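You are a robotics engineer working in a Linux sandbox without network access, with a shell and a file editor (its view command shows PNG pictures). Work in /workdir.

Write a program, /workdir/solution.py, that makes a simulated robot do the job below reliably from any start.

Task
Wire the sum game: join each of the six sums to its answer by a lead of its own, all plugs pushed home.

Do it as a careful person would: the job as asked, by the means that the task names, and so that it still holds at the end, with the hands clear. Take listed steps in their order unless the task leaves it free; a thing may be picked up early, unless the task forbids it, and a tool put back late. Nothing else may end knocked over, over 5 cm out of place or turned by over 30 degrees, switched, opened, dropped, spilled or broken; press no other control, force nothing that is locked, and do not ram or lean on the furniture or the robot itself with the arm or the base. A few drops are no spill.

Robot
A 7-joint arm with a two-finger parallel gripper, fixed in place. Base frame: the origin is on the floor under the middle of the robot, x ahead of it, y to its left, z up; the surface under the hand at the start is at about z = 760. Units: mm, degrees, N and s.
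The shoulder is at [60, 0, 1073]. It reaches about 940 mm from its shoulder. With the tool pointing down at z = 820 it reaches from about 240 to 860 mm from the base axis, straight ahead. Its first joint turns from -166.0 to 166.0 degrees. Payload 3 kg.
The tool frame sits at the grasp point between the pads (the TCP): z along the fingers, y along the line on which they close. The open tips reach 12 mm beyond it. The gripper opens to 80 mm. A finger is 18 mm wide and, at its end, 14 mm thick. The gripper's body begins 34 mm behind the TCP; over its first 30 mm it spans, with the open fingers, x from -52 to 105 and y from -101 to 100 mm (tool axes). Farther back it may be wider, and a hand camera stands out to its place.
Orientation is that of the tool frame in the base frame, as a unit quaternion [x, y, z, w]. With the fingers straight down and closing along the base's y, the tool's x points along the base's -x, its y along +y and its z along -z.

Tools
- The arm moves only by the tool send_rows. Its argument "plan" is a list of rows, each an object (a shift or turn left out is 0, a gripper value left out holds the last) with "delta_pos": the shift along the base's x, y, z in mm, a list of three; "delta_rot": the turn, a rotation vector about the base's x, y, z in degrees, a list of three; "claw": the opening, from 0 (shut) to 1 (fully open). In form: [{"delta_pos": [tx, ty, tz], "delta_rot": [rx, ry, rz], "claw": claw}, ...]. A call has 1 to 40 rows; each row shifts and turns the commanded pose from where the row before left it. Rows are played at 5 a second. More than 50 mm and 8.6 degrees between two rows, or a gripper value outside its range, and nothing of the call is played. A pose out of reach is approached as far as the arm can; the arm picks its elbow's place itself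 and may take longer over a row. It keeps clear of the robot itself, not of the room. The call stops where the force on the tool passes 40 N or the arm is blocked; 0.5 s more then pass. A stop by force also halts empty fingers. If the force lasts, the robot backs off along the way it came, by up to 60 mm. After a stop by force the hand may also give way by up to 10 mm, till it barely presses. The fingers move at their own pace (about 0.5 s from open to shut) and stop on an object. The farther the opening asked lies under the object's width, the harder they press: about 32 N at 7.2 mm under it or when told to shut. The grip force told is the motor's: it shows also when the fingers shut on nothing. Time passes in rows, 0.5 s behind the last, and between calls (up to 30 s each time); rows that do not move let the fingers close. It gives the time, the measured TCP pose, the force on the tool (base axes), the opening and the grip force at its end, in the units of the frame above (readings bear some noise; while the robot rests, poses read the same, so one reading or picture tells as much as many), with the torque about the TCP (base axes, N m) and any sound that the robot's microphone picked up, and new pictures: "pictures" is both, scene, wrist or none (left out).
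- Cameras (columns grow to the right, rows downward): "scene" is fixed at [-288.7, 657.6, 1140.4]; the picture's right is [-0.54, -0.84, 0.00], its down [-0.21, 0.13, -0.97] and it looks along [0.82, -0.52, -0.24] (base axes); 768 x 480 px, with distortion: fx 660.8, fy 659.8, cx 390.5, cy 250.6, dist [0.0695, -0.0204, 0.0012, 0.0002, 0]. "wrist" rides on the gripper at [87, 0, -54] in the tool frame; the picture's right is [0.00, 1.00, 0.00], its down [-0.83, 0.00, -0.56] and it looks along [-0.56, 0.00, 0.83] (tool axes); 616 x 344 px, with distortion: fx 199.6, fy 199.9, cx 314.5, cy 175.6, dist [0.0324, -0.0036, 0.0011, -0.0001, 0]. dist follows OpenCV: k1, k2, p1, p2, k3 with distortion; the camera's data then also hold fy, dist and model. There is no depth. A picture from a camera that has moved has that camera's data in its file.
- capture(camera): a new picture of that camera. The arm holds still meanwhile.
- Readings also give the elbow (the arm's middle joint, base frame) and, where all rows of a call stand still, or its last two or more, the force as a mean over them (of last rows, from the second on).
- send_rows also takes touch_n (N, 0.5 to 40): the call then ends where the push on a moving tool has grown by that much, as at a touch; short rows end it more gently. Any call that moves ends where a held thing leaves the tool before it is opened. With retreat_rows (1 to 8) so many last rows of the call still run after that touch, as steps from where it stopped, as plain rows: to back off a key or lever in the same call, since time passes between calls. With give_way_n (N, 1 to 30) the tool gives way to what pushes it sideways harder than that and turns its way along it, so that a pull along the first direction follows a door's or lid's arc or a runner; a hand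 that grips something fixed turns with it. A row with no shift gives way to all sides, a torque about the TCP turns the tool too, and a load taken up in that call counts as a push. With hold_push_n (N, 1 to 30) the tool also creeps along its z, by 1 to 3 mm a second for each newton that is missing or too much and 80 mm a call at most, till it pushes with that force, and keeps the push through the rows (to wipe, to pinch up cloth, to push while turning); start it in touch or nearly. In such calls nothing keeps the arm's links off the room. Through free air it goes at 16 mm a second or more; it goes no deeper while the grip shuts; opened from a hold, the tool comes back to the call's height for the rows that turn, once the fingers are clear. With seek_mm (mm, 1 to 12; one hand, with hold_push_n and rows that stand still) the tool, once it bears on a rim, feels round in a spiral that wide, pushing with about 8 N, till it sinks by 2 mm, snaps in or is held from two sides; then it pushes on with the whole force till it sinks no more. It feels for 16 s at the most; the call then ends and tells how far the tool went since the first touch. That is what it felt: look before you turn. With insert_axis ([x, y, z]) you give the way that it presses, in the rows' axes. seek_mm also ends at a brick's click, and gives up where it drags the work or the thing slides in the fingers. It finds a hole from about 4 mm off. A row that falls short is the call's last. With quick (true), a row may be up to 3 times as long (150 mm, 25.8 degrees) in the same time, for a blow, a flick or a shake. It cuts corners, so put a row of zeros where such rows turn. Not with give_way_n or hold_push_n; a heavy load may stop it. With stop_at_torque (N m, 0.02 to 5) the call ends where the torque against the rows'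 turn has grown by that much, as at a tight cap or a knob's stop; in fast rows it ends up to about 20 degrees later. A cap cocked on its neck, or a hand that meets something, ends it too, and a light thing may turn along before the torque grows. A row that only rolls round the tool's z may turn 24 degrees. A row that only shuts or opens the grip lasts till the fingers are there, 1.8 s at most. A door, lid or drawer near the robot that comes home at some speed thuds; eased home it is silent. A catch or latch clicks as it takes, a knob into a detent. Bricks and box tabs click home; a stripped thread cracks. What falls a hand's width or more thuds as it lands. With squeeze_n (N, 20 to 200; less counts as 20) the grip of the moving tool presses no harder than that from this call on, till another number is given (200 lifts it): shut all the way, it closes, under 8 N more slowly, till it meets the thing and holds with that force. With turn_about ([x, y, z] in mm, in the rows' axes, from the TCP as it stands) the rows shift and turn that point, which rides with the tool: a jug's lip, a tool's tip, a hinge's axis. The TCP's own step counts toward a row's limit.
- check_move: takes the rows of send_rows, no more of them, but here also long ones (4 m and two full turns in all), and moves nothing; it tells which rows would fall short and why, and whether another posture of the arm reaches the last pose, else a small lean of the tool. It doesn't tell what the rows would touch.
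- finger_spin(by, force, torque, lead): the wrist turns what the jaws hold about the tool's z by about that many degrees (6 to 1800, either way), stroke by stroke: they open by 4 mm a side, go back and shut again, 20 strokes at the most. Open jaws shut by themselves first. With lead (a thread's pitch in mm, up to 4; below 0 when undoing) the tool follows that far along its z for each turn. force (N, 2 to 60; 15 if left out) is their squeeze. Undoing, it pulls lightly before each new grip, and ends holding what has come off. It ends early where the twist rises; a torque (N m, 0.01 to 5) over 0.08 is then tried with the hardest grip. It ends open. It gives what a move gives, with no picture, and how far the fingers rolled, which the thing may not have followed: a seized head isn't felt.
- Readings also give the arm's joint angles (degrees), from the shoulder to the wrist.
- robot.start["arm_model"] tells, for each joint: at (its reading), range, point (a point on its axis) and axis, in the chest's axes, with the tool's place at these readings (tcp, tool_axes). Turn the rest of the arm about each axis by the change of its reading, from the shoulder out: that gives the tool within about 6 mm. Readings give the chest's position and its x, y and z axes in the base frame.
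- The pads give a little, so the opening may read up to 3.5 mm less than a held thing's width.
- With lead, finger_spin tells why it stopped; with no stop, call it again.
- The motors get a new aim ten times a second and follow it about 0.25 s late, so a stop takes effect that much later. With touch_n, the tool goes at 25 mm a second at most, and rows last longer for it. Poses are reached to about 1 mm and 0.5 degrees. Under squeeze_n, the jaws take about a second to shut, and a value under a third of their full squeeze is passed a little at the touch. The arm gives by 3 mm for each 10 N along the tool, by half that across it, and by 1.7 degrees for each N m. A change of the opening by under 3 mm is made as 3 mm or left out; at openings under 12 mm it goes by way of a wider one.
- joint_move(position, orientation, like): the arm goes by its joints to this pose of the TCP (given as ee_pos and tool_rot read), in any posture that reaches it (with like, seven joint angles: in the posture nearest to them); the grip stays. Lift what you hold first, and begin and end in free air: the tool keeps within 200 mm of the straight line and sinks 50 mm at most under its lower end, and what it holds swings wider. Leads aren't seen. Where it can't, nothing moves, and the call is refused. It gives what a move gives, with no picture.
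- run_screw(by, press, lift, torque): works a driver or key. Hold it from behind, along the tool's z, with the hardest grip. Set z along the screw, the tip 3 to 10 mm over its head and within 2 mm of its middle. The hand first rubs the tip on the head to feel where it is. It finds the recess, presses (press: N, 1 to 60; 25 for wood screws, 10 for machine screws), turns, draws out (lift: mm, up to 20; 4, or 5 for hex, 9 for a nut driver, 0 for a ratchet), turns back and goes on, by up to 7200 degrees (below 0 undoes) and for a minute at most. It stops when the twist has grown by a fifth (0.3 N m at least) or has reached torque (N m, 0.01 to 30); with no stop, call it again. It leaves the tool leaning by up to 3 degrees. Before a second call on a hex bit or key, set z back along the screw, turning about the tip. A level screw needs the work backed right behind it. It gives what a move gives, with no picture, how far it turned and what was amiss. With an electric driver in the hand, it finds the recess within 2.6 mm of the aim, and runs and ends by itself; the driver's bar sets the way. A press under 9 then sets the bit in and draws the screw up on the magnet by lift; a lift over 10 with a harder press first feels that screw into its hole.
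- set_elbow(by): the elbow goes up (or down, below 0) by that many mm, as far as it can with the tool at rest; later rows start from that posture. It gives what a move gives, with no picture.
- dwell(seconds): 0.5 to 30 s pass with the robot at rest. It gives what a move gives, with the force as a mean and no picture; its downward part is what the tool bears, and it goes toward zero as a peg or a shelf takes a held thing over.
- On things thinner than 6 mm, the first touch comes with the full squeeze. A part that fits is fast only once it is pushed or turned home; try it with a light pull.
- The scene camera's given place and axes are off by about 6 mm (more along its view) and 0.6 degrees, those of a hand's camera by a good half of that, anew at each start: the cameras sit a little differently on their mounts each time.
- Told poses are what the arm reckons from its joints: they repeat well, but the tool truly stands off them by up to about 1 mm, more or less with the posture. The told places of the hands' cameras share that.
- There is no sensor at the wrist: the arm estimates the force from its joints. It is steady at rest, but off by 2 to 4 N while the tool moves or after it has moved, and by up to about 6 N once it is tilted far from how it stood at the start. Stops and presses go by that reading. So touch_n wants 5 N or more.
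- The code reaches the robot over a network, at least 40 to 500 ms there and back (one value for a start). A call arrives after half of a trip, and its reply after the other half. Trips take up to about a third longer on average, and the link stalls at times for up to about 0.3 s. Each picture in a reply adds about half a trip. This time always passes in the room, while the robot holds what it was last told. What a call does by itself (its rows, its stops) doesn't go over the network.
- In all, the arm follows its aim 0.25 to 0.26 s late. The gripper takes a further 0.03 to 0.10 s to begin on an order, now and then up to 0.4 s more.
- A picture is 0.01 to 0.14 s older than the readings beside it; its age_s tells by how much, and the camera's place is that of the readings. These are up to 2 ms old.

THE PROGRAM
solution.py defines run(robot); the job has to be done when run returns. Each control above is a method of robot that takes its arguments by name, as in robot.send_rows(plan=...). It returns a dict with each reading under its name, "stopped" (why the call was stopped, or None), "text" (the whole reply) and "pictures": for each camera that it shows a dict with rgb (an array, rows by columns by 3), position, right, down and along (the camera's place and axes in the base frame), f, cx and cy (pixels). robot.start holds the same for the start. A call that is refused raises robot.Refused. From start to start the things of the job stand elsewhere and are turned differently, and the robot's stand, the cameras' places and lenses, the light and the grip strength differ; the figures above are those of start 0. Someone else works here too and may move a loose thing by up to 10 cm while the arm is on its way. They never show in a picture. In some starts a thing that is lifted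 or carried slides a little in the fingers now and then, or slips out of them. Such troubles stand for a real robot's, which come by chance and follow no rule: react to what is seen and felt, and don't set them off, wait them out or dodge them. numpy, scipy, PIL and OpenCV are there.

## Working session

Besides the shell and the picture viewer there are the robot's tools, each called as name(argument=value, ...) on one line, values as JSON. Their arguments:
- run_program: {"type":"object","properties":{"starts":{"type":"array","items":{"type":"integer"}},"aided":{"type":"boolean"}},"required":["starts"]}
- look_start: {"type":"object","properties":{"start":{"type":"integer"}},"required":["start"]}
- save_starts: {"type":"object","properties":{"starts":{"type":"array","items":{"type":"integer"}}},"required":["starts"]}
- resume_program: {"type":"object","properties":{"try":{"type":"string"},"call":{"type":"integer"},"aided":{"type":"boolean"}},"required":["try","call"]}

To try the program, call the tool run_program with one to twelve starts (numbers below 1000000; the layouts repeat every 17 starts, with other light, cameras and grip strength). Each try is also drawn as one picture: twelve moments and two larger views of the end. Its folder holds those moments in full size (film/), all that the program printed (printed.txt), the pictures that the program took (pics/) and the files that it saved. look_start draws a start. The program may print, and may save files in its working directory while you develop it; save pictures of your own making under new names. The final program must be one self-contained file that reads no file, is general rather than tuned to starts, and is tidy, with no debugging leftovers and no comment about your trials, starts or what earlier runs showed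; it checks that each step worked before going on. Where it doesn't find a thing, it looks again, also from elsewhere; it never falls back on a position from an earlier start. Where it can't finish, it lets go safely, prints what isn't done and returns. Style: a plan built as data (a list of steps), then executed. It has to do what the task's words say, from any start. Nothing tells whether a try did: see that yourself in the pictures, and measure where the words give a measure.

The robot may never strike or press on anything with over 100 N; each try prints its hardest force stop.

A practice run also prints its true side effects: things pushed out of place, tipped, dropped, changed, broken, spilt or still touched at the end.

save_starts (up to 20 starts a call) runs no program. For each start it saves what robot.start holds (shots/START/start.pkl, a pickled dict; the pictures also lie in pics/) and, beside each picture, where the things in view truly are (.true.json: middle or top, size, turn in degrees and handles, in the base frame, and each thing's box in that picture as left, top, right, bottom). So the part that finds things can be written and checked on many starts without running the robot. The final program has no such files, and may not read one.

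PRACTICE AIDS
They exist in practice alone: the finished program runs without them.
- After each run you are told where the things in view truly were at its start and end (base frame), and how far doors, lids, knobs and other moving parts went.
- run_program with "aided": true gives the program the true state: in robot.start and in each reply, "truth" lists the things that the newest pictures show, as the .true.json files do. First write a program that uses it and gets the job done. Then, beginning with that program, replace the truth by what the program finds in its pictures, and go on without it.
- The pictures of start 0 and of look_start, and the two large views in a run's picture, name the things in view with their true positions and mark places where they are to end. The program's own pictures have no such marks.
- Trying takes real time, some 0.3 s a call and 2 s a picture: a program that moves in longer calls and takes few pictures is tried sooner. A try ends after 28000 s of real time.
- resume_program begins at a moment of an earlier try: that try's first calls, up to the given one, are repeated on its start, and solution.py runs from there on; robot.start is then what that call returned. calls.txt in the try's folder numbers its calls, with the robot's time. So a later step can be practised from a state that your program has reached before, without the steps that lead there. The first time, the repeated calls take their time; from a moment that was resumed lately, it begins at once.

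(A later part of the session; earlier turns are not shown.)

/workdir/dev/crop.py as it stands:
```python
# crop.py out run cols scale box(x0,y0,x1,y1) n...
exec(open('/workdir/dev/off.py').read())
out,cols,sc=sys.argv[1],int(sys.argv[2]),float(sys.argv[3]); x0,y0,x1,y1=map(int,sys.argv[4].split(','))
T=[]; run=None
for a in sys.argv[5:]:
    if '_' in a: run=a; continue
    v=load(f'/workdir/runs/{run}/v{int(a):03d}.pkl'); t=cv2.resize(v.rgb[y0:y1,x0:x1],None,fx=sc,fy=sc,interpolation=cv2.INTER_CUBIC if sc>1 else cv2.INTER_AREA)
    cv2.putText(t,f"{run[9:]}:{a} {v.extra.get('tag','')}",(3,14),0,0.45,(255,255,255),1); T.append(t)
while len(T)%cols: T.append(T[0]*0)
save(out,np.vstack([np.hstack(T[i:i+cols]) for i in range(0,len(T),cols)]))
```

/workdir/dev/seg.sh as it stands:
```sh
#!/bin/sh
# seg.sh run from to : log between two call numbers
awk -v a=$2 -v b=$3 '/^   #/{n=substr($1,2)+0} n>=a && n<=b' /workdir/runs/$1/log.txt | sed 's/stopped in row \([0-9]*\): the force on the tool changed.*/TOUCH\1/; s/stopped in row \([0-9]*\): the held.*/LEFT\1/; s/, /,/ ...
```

View /workdir/v/a.png

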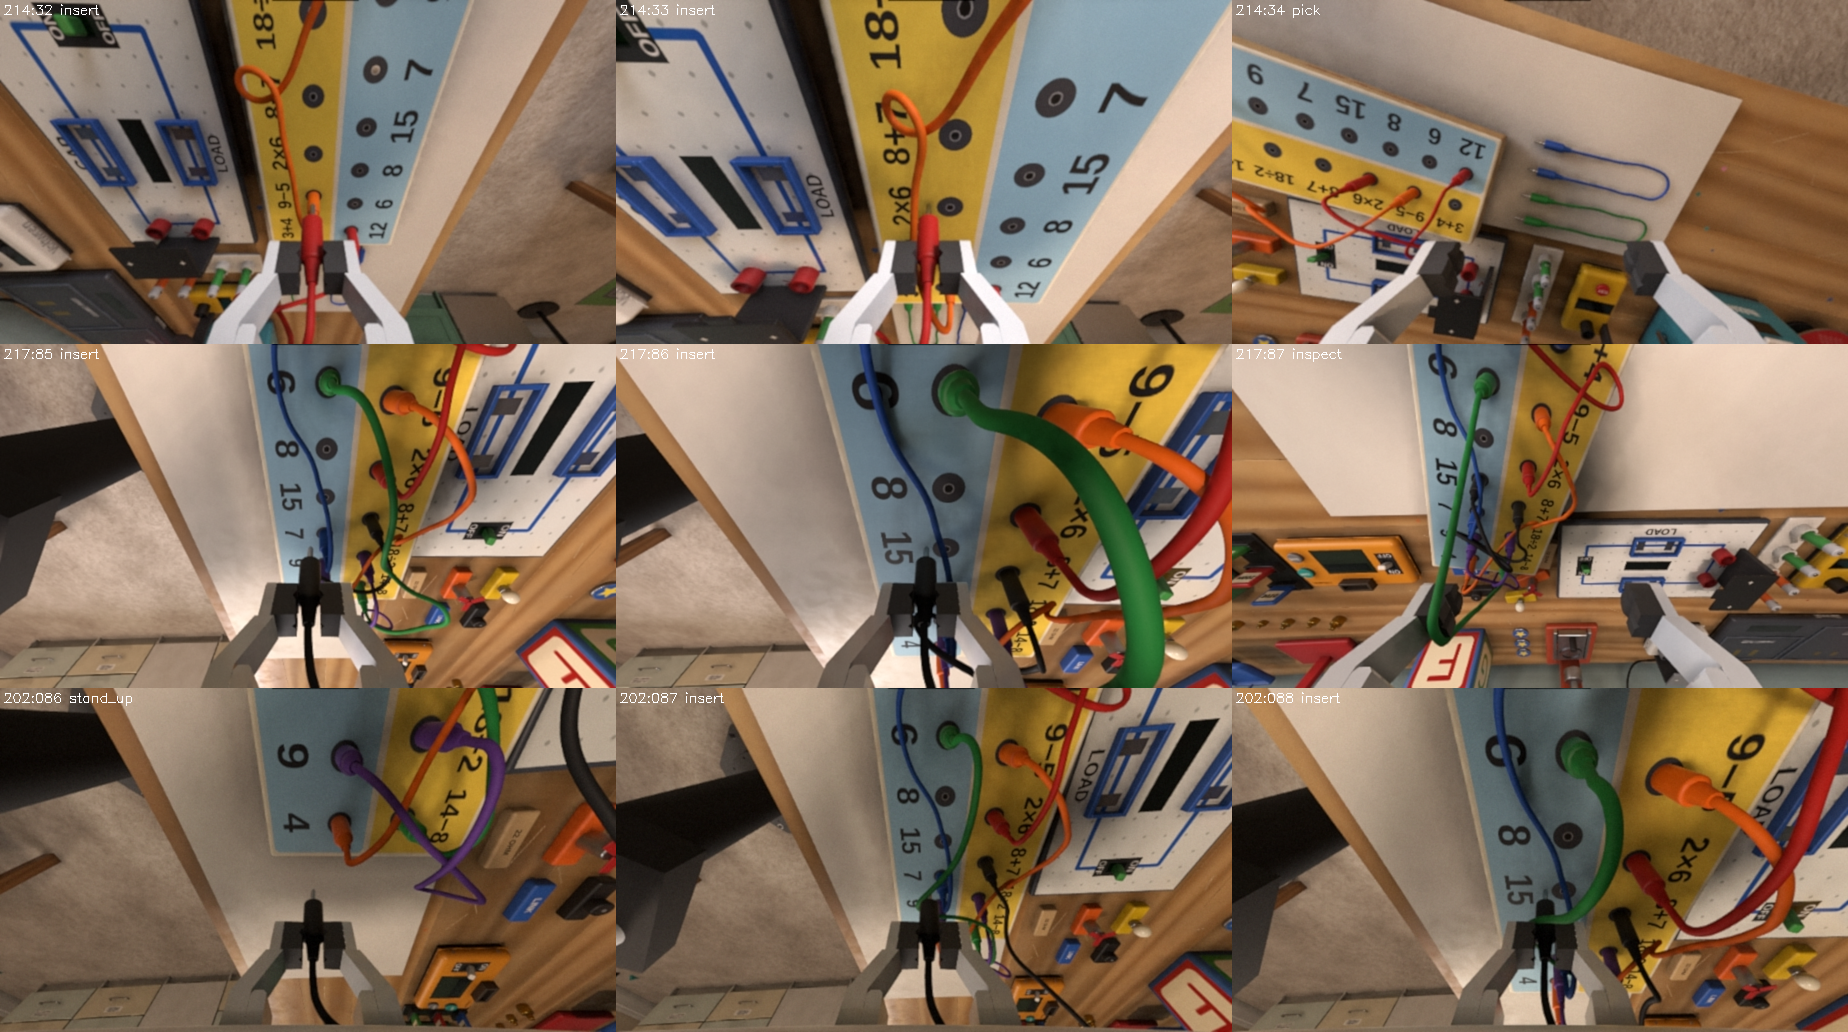

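```bash
cd /workdir; python3 dev/crop.py a 3 3.4 120,200,300,344 033_start217 87 88 89 90 91 92; dev/seg.sh 033_start202 863 876 140; dev/seg.sh 033_start212 890 903 140;  grep -h "to4" runs/033_start206/log.txt | cut -c1-130
```

```text
 #863 n2 dz0.0 p[390.7,534.7,841.2] F[0.5,-1.3,0.1] w15.1 
 > bear_down True
== back_off [Lead1[ 0. -0.],9] #863
 #864 n3 dz12.9 p[392.9,531.9,854.2] F[-0.7,0.0,-0.7] w15.1 
 #865 n2 dz8.4 p[392.0,531.9,863.0] F[1.4,-1.0,-0.8] w40.0 
 #866 n3 dz18.0 p[392.2,532.3,881.4] F[0.2,-0.6,-0.8] w59.9 
 #867 n4 dz18.8 p[392.6,532.6,899.2] F[-0.4,-0.1,-0.8] w79.8 
 #868 n20 dz95.4 p[392.9,532.4,914.6] F[0.3,0.7,-1.7] w79.8 to4 TOUCH5
 #869 n12 dz-14.7 p[350.8,496.3,899.0] F[1.5,3.3,-2.4] w79.2 
 #870 n20 dz95.5 p[350.0,495.0,931.5] F[0.5,-0.8,-1.8] w79.8 to4 TOUCH9
 #871 n19 dz-31.6 p[434.0,568.1,900.1] F[-0.9,-0.4,-0.8] w79.8 
 #872 n19 dz94.9 p[434.3,568.0,994.7] F[-1.2,0.9,-0.1] w79.8 to4 
== inspect [] #872
 #873 n16 dz-31.7 p[488.0,448.8,963.4] F[-0.4,-1.1,-0.3] w79.8 
 #875 pic v089
 #876 n6 dz-0.1 p[404.6,542.8,963.2] F[0.3,-2.4,0.5] w79.8 
 #890 n1 dz-1.3 p[403.7,543.7,842.4] F[-2.4,-3.9,30.1] w7.0 
 #891 n1 dz-1.3 p[403.7,543.7,842.4] F[-3.1,-5.1,33.7] w7.0 
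 #892 n8 dz17.9 p[403.8,543.7,842.4] F[-0.3,0.3,3.0] w7.0 
 > REBOUND 32.0 0.0
 > PUSH 32.0 0.4
 #893 n2 dz0.0 p[403.9,543.6,841.1] F[-0.7,-2.4,1.2] w15.0 
 > bear_down True
== back_off [Lead0[0. 0.],9] #893
 #894 n3 dz12.6 p[405.1,541.8,853.3] F[0.0,-2.4,1.2] w15.0 
 #895 n2 dz8.9 p[404.9,541.6,862.2] F[-0.1,-2.4,0.0] w40.0 
 #896 n4 dz18.4 p[404.3,541.7,880.0] F[-2.4,-2.3,-1.9] w59.5 
 #897 n4 dz19.5 p[404.1,541.5,898.6] F[-1.5,-2.3,-3.7] w79.0 
 #898 n20 dz95.7 p[404.3,541.1,903.0] F[-0.4,-2.7,-1.7] w79.2 to4 TOUCH3
 #899 n11 dz-3.0 p[366.5,504.8,900.4] F[-0.3,-2.3,-0.1] w79.5 
 #900 n19 dz94.8 p[366.3,504.9,995.9] F[-0.2,-3.0,-1.5] w79.5 to4 
== inspect [] #900
 #901 n16 dz-31.7 p[505.3,464.1,963.8] F[2.3,-0.8,0.0] w79.5 
 #903 pic v091
   #96 t165 n20 dz95.1 p[424.5, 335.8, 934.5] F[-0.2, 2.6, -1.5] w79.4 q[51, 3, -9, 137, 1, 40, 86] to4 stopped in row 9: the forc
   #98 t173 n19 dz94.8 p[386.6, 295.5, 995.5] F[-0.6, -0.7, -2.1] w79.4 q[49, -13, -7, 145, -2, 48, 88] to4  
   #160 t284 n20 dz95.1 p[313.9, 507.2, 995.6] F[1.8, -1.2, 0.2] w79.7 q[69, 8, -6, 120, 1, 52, 107] to4  
   #228 t402 n20 dz95.3 p[245.3, 512.0, 925.6] F[0.9, 1.5, -0.8] w79.7 q[54, 12, 17, 128, -5, 42, -62] to4 stopped in row 7: the f
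   #230 t410 n20 dz95.1 p[282.6, 552.3, 973.3] F[1.4, -0.8, -1.6] w79.7 q[51, 15, 18, 115, -6, 51, -64] to4 stopped in row 17: the
   #232 t416 n19 dz94.6 p[206.4, 472.7, 915.3] F[0.3, -0.2, -1.9] w79.7 q[51, 6, 22, 138, -3, 37, -61] to4 stopped in row 5: the f
   #234 t426 n20 dz95.3 p[302.0, 570.2, 995.1] F[0.5, 3.0, 1.3] w79.7 q[48, 18, 21, 108, -7, 56, -64] to4  
   #300 t536 n20 dz95.8 p[348.6, 472.6, 937.5] F[0.9, 0.8, 0.6] w80.0 q[41, 12, 18, 125, -5, 44, -74] to4 stopped in row 10: the f
   #302 t545 n20 dz95.0 p[387.4, 511.3, 995.1] F[0.1, 1.7, 0.4] w80.0 q[40, 15, 18, 111, -6, 55, -74] to4  
   #377 t676 n20 dz95.3 p[299.1, 554.2, 908.5] F[0.1, 1.3, 0.9] w80.0 q[49, 22, 18, 115, -10, 44, -32] to4 stopped in row 4: the f
   #379 t680 n20 dz95.5 p[352.4, 569.2, 905.9] F[1.0, -0.3, -2.3] w80.0 q[47, 28, 17, 106, -11, 47, -35] to4 stopped in row 3: the
   #381 t689 n20 dz95.1 p[246.9, 540.0, 995.5] F[-0.3, 2.5, -0.6] w80.0 q[48, 10, 24, 119, -5, 53, -31] to4  
   #445 t798 n19 dz94.7 p[372.0, 400.4, 994.3] F[-0.9, 1.7, 0.0] w79.7 q[30, -1, 22, 132, 1, 49, -79] to4  
   #514 t919 n19 dz94.9 p[291.3, 495.9, 994.4] F[-1.1, 2.3, -2.1] w79.7 q[29, 6, 37, 124, -5, 51, -62] to4  
   #576 t1028 n19 dz95.0 p[457.4, 366.7, 907.1] F[2.3, 0.8, -0.5] w80.0 q[10, 15, 33, 128, -13, 40, -78] to4 stopped in row 3: the
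   #578 t1033 n19 dz94.9 p[499.8, 402.2, 905.6] F[0.2, 0.8, -1.3] w80.0 q[13, 24, 31, 116, -17, 44, -77] to4 stopped in row 3: the
   #580 t1040 n19 dz94.7 p[416.1, 331.6, 944.8] F[0.4, 0.5, 0.5] w80.0 q[6, 1, 37, 139, 0, 41, -87] to4 stopped in row 11: the for
   #582 t1050 n20 dz95.1 p[519.5, 417.7, 995.5] F[-0.3, 0.5, -0.8] w80.0 q[12, 20, 33, 107, -13, 57, -80] to4  
   #648 t1167 n19 dz94.8 p[399.9, 368.1, 965.1] F[-0.3, -2.1, -2.8] w79.7 q[26, 0, 22, 135, -1, 44, 72] to4 stopped in row 15: the
   #650 t1176 n20 dz95.4 p[376.0, 317.6, 994.8] F[-0.7, 0.0, -0.8] w79.7 q[25, -12, 20, 144, 6, 48, 66] to4  
   #714 t1283 n20 dz95.5 p[425.7, 405.1, 931.4] F[0.1, 1.8, 0.0] w79.7 q[34, 11, 14, 127, -4, 43, 100] to4 stopped in row 9: the f
   #716 t1292 n20 dz95.1 p[385.1, 368.8, 995.6] F[0.8, 1.3, -1.5] w79.7 q[33, -4, 15, 135, 2, 49, 97] to4  
   #782 t1408 n20 dz95.2 p[401.5, 452.4, 903.7] F[-0.5, 1.4, -0.6] w79.4 q[37, 17, 17, 123, -8, 40, 79] to4 stopped in row 3: the 
   #784 t1415 n19 dz94.7 p[382.2, 400.5, 994.6] F[1.2, 1.3, -2.0] w79.7 q[33, 0, 18, 131, 0, 50, 72] to4  
   #864 t1546 n19 dz94.9 p[353.0, 439.0, 993.8] F[3.9, 1.3, -2.2] w79.7 q[41, 2, 15, 129, 0, 49, 102] to4  
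```

View /workdir/v/a.png

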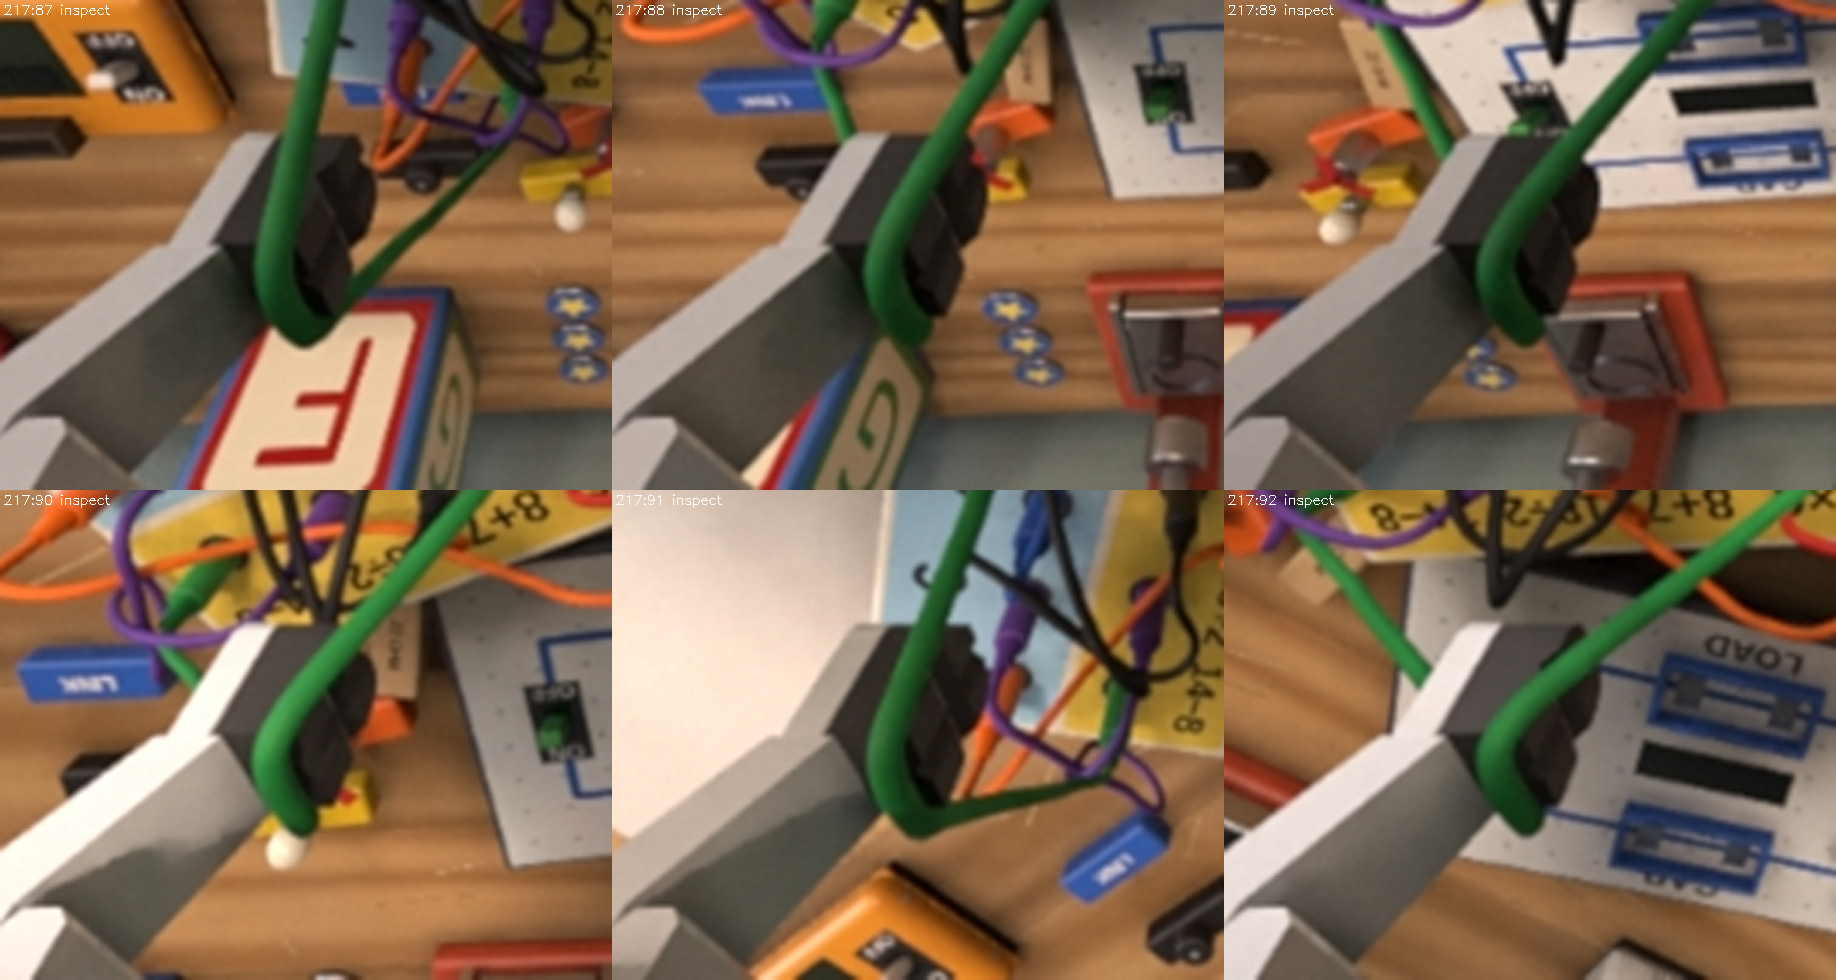

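```bash
cd /workdir; for s in 202 209 215 107; do n=$(grep -n 'not where it was' runs/033_start$s/log.txt | head -1 | cut -d: -f1); echo "--- $s"; sed -n "$((n-14)),$((n+10))p" runs/033_start$s/log.txt | grep -v "^   #.* n[0-9]" | cut -c1-190; done; cat src/d_plugs.py
```

```text
--- 202
== back_off [Lead2[0.3 0.6], 4] #708
== pick [Lead1[ 0. -0.]] #713
   #716 pic v071
  > loose_plugs [Plug([  67.9 -198.7] z-29.5 h93 s0.79), Plug([-45.8   1.8] z6.0 h163 s0.74)]
  > find [Plug([-45.8   1.8] z6.0 h163 s0.74), Grip(tilt=15, turn=180)]
   #719 pic v072
  > loose_plugs []
!! the first plug for 8+7=15: the plug is not where it was seen
== recover [Lead1[ 0. -0.], 3] #719
== pick [Lead1[ 0. -0.]] #721
   #724 pic v073
  > loose_plugs []
   #727 pic v074
  > loose_plugs []
--- 209
== back_off [Lead1[0.3 0.7], 4] #767
== pick [Lead0[0. 0.]] #772
   #775 pic v076
  > loose_plugs [Plug([-14.7  -6.8] z6.0 h-22 s0.83), Plug([  69.  -195.8] z-29.5 h95 s0.78)]
  > find [Plug([-14.7  -6.8] z6.0 h-22 s0.83), Grip(tilt=35, turn=0)]
   #778 pic v077
  > loose_plugs []
!! the first plug for 8+7=15: the plug is not where it was seen
== recover [Lead0[0. 0.], 3] #778
== pick [Lead0[0. 0.]] #780
   #783 pic v078
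  > loose_plugs [Plug([  33.3 -195.5] z-29.5 h91 s0.70), Plug([  70.2 -191.4] z-29.5 h93 s0.67)]
  > find [Plug([  33.3 -195.5] z-29.5 h91 s0.70), Grip(tilt=45, turn=-8)]
   #786 pic v079
--- 215
== pick [Lead0[ 0. -0.]] #690
   #693 pic v070
  > loose_plugs [Plug([-29.9   4.1] z6.0 h155 s0.69), Plug([  72.5 -198.4] z-29.5 h87 s0.66)]
  > find [Plug([-29.9   4.1] z6.0 h155 s0.69), Grip(tilt=15, turn=180)]
   #696 pic v071
  > loose_plugs [Plug([-32.8  56.5] z6.0 h136 s0.66)]
   #699 pic v072
  > loose_plugs []
!! the first plug for 8+7=15: the plug is not where it was seen
== recover [Lead0[ 0. -0.], 3] #699
== pick [Lead0[ 0. -0.]] #701
   #704 pic v073
  > loose_plugs []
   #707 pic v074
  > loose_plugs []
--- 107
== back_off [Lead1[0.3 0.6], 4] #686
== pick [Lead2[0. 0.]] #691
   #694 pic v082
  > loose_plugs [Plug([-14.9  -6.4] z6.0 h-13 s0.85), Plug([  69.7 -197.8] z-29.5 h95 s0.80)]
  > find [Plug([-14.9  -6.4] z6.0 h-13 s0.85), Grip(tilt=45, turn=-16)]
   #697 pic v083
  > loose_plugs []
!! the first plug for 8+7=15: the plug is not where it was seen
== recover [Lead2[0. 0.], 3] #697
== pick [Lead2[0. 0.]] #699
   #702 pic v084
  > loose_plugs [Plug([  70.  -194.2] z-29.5 h94 s0.78), Plug([  34.5 -196.8] z-29.5 h89 s0.74)]
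  > find [Plug([  34.5 -196.8] z-29.5 h89 s0.74), Grip(tilt=45, turn=-8)]
   #705 pic v085


# ---------------------------------------------------------------- seeing the mat and the plugs

def tint_of(rgb, white):
    """Colour without brightness: the logarithms of red and of blue over green, 0 for the mat's white."""
    red, green, blue = np.moveaxis(np.log(np.asarray(rgb, np.float32) / white * white.mean() + 4), -1, 0)
    return np.stack([red - green, blue - green], -1).astype(np.float32)


def find_mat(views, box):
    """The frame of the mat under the box, and its colour."""
    floor = box.lifted(-BOX_HEIGHT)
    sheet = Sheet(floor, (300, 600), 3.0)
    shown = [view.sample(view.clear() * (1 - box_outline(view, box)), sheet.points) > 0.99 for view in views]
    colours = [view.sample(view.rgb, sheet.points) for view in views]
    beside = (abs(sheet.xy[..., 0]) < 60) & (abs(abs(sheet.xy[..., 1]) - 260) < 80)
    white = np.median(np.vstack([rgb[valid & beside] for rgb, valid in zip(colours, shown)]), 0)
    votes = [valid * np.where(np.linalg.norm(tint_of(rgb, white), axis=-1) < 0.15, 1.0, -1.0)
             for rgb, valid in zip(colours, shown)]
    vote = np.clip(np.sum(votes, 0), -1, 1).astype(np.float32)
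    pattern, best, found = Sheet(Frame(np.zeros(3), 0.0), (300, 500), 3.0), -np.inf, None
    for turn in range(-30, 31, 2):
        beyond = np.max(abs(Frame(np.zeros(3), turn).local(pattern.points)) - MAT_HALF, -1)
        rim = np.where(abs(beyond) < 20, -np.sign(beyond), 0).astype(np.float32)
        score = cv2.filter2D(vote, -1, rim, borderType=cv2.BORDER_CONSTANT)
        if score.max() > best:
            best = score.max()
            found = Frame(sheet.points[np.unravel_index(score.argmax(), score.shape)], box.heading + turn)
    return found, white


def box_outline(view, box):
    """1 where the picture shows the box."""
    corners = np.array([(1, 1), (1, -1), (-1, -1), (-1, 1), (1, 1)]) * (BOX_HALF + 2)
    edge = np.vstack([np.linspace(a, b, 20) for a, b in zip(corners, corners[1:])])
    mask = np.zeros(view.rgb.shape[:2], np.float32)
    for height in (0.0, -BOX_HEIGHT / 2, -BOX_HEIGHT):
        cv2.fillPoly(mask, [view.project(box.world(edge, height)).astype(np.int32)], 1.0)
    return mask


def likeness(view, white, tint=None):
    """From 0 to 1, how much each pixel looks like a lead of this tint, or like any lead on the mat."""
    rgb = cv2.GaussianBlur(view.rgb.astype(np.float32), (0, 0), 0.6)
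    seen, light = tint_of(rgb, white), (rgb / white).max(-1)
    strength = np.linalg.norm(seen, axis=-1)
    paper = cv2.morphologyEx(cv2.GaussianBlur(light, (0, 0), 2), cv2.MORPH_CLOSE, np.ones((35, 35), np.uint8))
    dark = np.clip((0.75 - light / (paper + 0.01)) / 0.4, 0, 1)
    if tint is None:
        return np.maximum(dark, np.clip(strength / 0.4 - 0.3, 0, 1))
    if np.linalg.norm(tint) < 0.3:
        return dark * np.clip((0.45 - strength) / 0.2, 0, 1)
    along = seen @ tint / (tint @ tint)
    across = abs(seen @ np.array([-tint[1], tint[0]])) / (tint @ tint)
    return (np.clip(along / 0.6 - 0.2, 0, 1) * np.clip((0.35 * along + 0.05 - across) / 0.12, 0, 1)).astype(np.float32)


def widened(alike):
    """Solid patches grown by a pixel: against a coloured ground their edges take on another tint."""
    cross = cv2.getStructuringElement(cv2.MORPH_CROSS, (3, 3))
    return np.maximum(alike, cv2.dilate(cv2.erode(alike, cross), cross, iterations=2))


@dataclass
class Plug:
    """A plug: the middle of its body's front face, and the way its pin points."""
    front: np.ndarray
    axis: np.ndarray
    score: float = 0.0

    @property
    def heading(self):
        return heading_of(self.axis)

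    def at(self, back):
        return self.front - np.multiply.outer(back, self.axis)

    def distance(self, points):
        """How far points are from the plug's axis, seen from above."""
        back = np.clip((self.front - points) @ self.axis, -PIN, BODY + RELIEF)
        return np.linalg.norm((points - self.at(back))[..., :2], axis=-1)

    def in_tool(self, position, axes):
        return Plug((self.front - position) @ axes, self.axis @ axes, self.score)

    def from_tool(self, position, axes):
        return Plug(position + axes @ self.front, axes @ self.axis, self.score)


def spot_plugs(view, alike, sheet, least=0.65):
    """The plugs that lie in a sheet's plane, roughly placed, best first."""
    seen = view.sample(alike * view.clear(), sheet.points)
    pattern, scores = Sheet(Frame(np.zeros(3), 0.0), (42, 42), sheet.step), []
    headings = np.arange(0, 360, 10)
    for heading in headings:
        ahead, aside = np.moveaxis(Frame(np.zeros(3), heading).local(pattern.points), -1, 0)
        back, aside = BODY / 2 - ahead, abs(aside)
        radius = np.interp(back, (BODY, BODY + 0.1, BODY + RELIEF, BODY + RELIEF + 5), (6.0, 4.2, 2.5, 2.0))
        parts = ((1.0, (back > 0) & (back < BODY) & (aside < 5.5)),
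                 (0.25, (back > BODY) & (back < BODY + RELIEF + 14) & (aside < radius)),
                 (-0.7, (back > 0) & (back < BODY + RELIEF + 8) & (aside > radius + 2) & (aside < radius + 8)),
                 (-0.55, (back < -3) & (back > -22) & (aside < 6)))
        shape = sum(weight * part / part.sum() for weight, part in parts)
        scores.append(cv2.filter2D(seen, -1, shape.astype(np.float32)))
    best, plugs = np.max(scores, 0), []
    while best.max() > least:
        cell = np.unravel_index(best.argmax(), best.shape)
        axis = level(sheet.frame.heading + headings[np.argmax([score[cell] for score in scores])])
        plugs.append(Plug(sheet.points[cell] + axis * BODY / 2, axis, float(best[cell])))
        offset = sheet.points - sheet.points[cell]
        best[np.linalg.norm(offset - np.clip(offset @ axis, -22, 15)[..., None] * axis, axis=-1) < 11] = 0
    return plugs


def silhouette(view, plug, pixels):
    """From 0 to 1, how much of each pixel the plug's body and relief cover."""
    first = unit(np.cross(plug.axis, view.position - plug.front))
    angles = np.linspace(0, 2 * np.pi, 24, endpoint=False)[:, None]
    ring = np.cos(angles) * first + np.sin(angles) * np.cross(plug.axis, first)
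    distance = np.inf
    for part in (((0, BODY_RADIUS), (BODY, BODY_RADIUS)), ((BODY, 4.2), (BODY + RELIEF, 2.5))):
        points = view.project(np.vstack([plug.at(back) + radius * ring for back, radius in part]))
        sides = ConvexHull(points).equations
        distance = np.minimum(distance, np.max(pixels @ sides[:, :2].T + sides[:, 2], -1))
    return 0.5 - 0.5 * np.tanh(distance / 1.2)


def fit_plug(view, alike, model, spreads, longest=BODY + RELIEF):
    """The plug `model(x)` whose outline fits best; x starts at 0 and stays within about `spreads`."""
    spreads, x = np.asarray(spreads, float), np.zeros(len(spreads))
    clear = view.clear()
    for margin in (7, 4):
        plug = model(x)
        mask = np.zeros(alike.shape, np.uint8)
        ends = view.project(plug.at(np.array([0.0, longest - BODY_RADIUS]))).round().astype(int)
        radius = BODY_RADIUS * view.picture["f"] / ((plug.front - view.position) @ view.axes[:, 2])
        thickness = int(np.clip(2 * (radius + margin), 1, 99))
        cv2.line(mask, tuple(map(int, ends[0])), tuple(map(int, ends[1])), 1, thickness)
        rows, columns = np.nonzero(mask * clear)
        if len(rows) < 60:
            return plug
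        pixels, seen = np.column_stack([columns, rows]).astype(float), alike[rows, columns]
        x = least_squares(lambda x: np.append(silhouette(view, model(x), pixels) - seen, x / spreads), x,
                          loss="soft_l1", f_scale=0.4, max_nfev=25).x
    plug = model(x)
    cover = silhouette(view, plug, pixels)
    plug.score = float(np.minimum(cover, seen).sum() / (np.maximum(cover, seen).sum() + 1e-6))
    return plug


def fit_lying(view, alike, rough):
    return fit_plug(view, alike, lambda x: Plug(rough.front + np.append(x[:2], 0.0), level(rough.heading + x[2])),
                    (5, 5, 10))


def bare_paper(view, box, top):
    """Two maps of the box's top: where blank paper is in view, and where that shows the paper's own colour."""
    sheet = top_sheet(box)
    blank = (ndimage.maximum_filter(top, 7) < 0.25) & (view.sample(view.clear(), sheet.points) > 0.99)
    rgb, bare = view.sample(view.rgb, sheet.points), np.zeros(sheet.shape, bool)
    for half in (blank & (sheet.xy[..., 0] > 0), blank & (sheet.xy[..., 0] <= 0)):
        if half.any():
            seen, paper = rgb[half], np.median(rgb[half], 0) + 1
            bare[half] = (np.linalg.norm(tint_of(seen, paper), axis=-1) < 0.22) & (seen[:, 1] > 0.65 * paper[1])
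    return blank, bare


def see_through(views, box, top):
    """For each socket, the share of the paper that a plug in it would hide that shows bare, over all the views."""
    sheet, counts = top_sheet(box), np.zeros((len(SOCKETS), 2))
    for view in views:
        maps = bare_paper(view, box, top)
        for index, socket in enumerate(box.world(SOCKETS)):
            across = unit(np.cross(UP, view.position - socket)) * np.linspace(-3.5, 3.5, 5)[:, None, None]
            rays = socket + np.linspace(6, BODY, 12)[:, None] * UP + across - view.position
            behind = view.position + rays * (socket[2] - view.position[2]) / rays[..., 2:]
            cells = np.moveaxis(sheet.cells(box.local(behind)), -1, 0)
            counts[index] += [ndimage.map_coordinates(image, cells, order=0).sum() for image in maps]
    return counts[:, 1] / (counts[:, 0] + 10)


def fit_held(view, alike, held):
    """The plug between the pads, taken to have slid along its axis since it was `held` there (tool frame)."""
    def model(x, slide):
        return Plug(held.at(x[1] + slide) + (0.0, x[0], 0.0), held.axis).from_tool(view.tcp, view.tool)

    fits = [fit_plug(view, alike, lambda x: model(x, slide), (2.0, 4.0), longest=BODY - 6) for slide in (-5, 0, 5)]
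    return max(fits, key=lambda plug: plug.score).in_tool(view.tcp, view.tool)


def fit_rim(view, front):
    """The middle of an upright plug's front at a known height, from the edge of its rim towards the camera."""
    spokes = np.array([level(heading_of(view.position - front) + angle) for angle in range(-80, 81, 8)])
    steps = np.linspace(-3.5, 3.5, 29)
    for _ in range(5):
        points = front + BODY_RADIUS * spokes
        rim = view.project(points)
        tangents = view.project(points + 0.1 * np.cross(UP, spokes)) - rim
        normals = tangents[:, ::-1] * (1, -1) / np.linalg.norm(tangents, axis=1, keepdims=True)
        normals *= np.sign(np.sum(normals * (view.project(points + spokes) - rim), 1, keepdims=True))
        pixels = (rim[:, None] + normals[:, None] * steps[:, None]).astype(np.float32)
        colours = cv2.remap(view.rgb.astype(np.float32), pixels[..., 0], pixels[..., 1], cv2.INTER_CUBIC)
        outside = colours[:, -5:].mean(1, keepdims=True)
        contrast = colours[:, :5].mean(1, keepdims=True) - outside
        inside = np.sum((colours - outside) * contrast, -1) / (np.sum(contrast ** 2, -1) + 1)
        offsets = (np.clip(inside, -0.1, 1.1).mean(1) - 0.5) * np.ptp(steps)
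        weights = np.clip(np.linalg.norm(contrast[:, 0], axis=1) / 40, 0, 1)
        slopes = np.stack([np.sum((view.project(points + way) - rim) * normals, 1) for way in np.eye(3)[:2]], 1)
        fit = least_squares(lambda x: weights * (slopes @ x - offsets), (0, 0), loss="soft_l1", f_scale=0.3)
        front = front + np.append(fit.x, 0.0)
    return front


def tint_of_plug(view, white, plug):
    across = np.cross(UP, plug.axis) * np.linspace(-3, 3, 5)[:, None, None]
    rgb = view.sample(view.rgb, plug.at(np.linspace(4, BODY - 4, 9)) + across)
    return np.median(tint_of(rgb, white).reshape(-1, 2), 0)
```

```bash
cd /workdir; python3 dev/crop.py a 3 1.0 0,0,616,344 033_start107 40 41 42 43 44 45; dev/seg.sh 033_start107 371 386 120
```

```text
 #371 n10 dz-42.4 p[523.6,565.3,953.0] F[-1.1,0.8,-0.4] w79.7 
 #373 pic v040
 > loose_plugs [Plug([-67.1 236.5] z-29.5 h144 s0.82)]
 > find [Plug([-67.1 236.5] z-29.5 h144 s0.82),Grip(tilt=15,turn=0)]
 #374 n12 dz-109.7 p[597.9,481.1,841.9] F[1.6,0.0,0.0] w23.1 
 #376 pic v041
 > loose_plugs [Plug([-67.3 237.4] z-29.5 h144 s0.90)]
 #377 n5 dz-51.5 p[596.7,481.4,791.0] F[-0.1,1.2,0.9] w23.1 
 #378 n1 dz-2.1 p[596.7,481.7,788.7] F[-0.1,1.2,1.3] w23.1 
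 #379 n6 dz-8.9 p[597.9,482.5,783.0] F[-1.0,-0.2,5.4] w23.3 to7 
 #380 n2 dz0.0 p[597.6,481.2,783.1] F[-0.7,-2.5,6.7] w11.1 sq20 
 #381 n5 dz50.0 p[596.8,481.2,829.7] F[-0.8,1.0,-0.4] w11.1 
 > pick False
== put_down [Lead5[-0.4 0.6],10] #381
 > free_spot Plug([-163. 265.5] z-29.5 h141 s0.00)
 #382 n9 dz-17.0 p[504.5,518.4,812.6] F[0.5,0.4,1.3] w11.1 
 #383 n10 dz-30.0 p[503.8,518.7,783.2] F[1.3,1.1,1.0] w11.1 to7 
 #384 n2 dz0.0 p[504.1,518.9,783.2] F[1.9,1.5,3.1] w24.0 
 #385 n5 dz50.0 p[503.6,518.2,832.4] F[-0.3,0.0,-0.8] w24.1 
== pick [Lead5[-0.4 0.6]] #385
 #386 n12 dz123.9 p[518.8,534.8,956.5] F[-0.3,-0.6,-0.3] w80.1 
```

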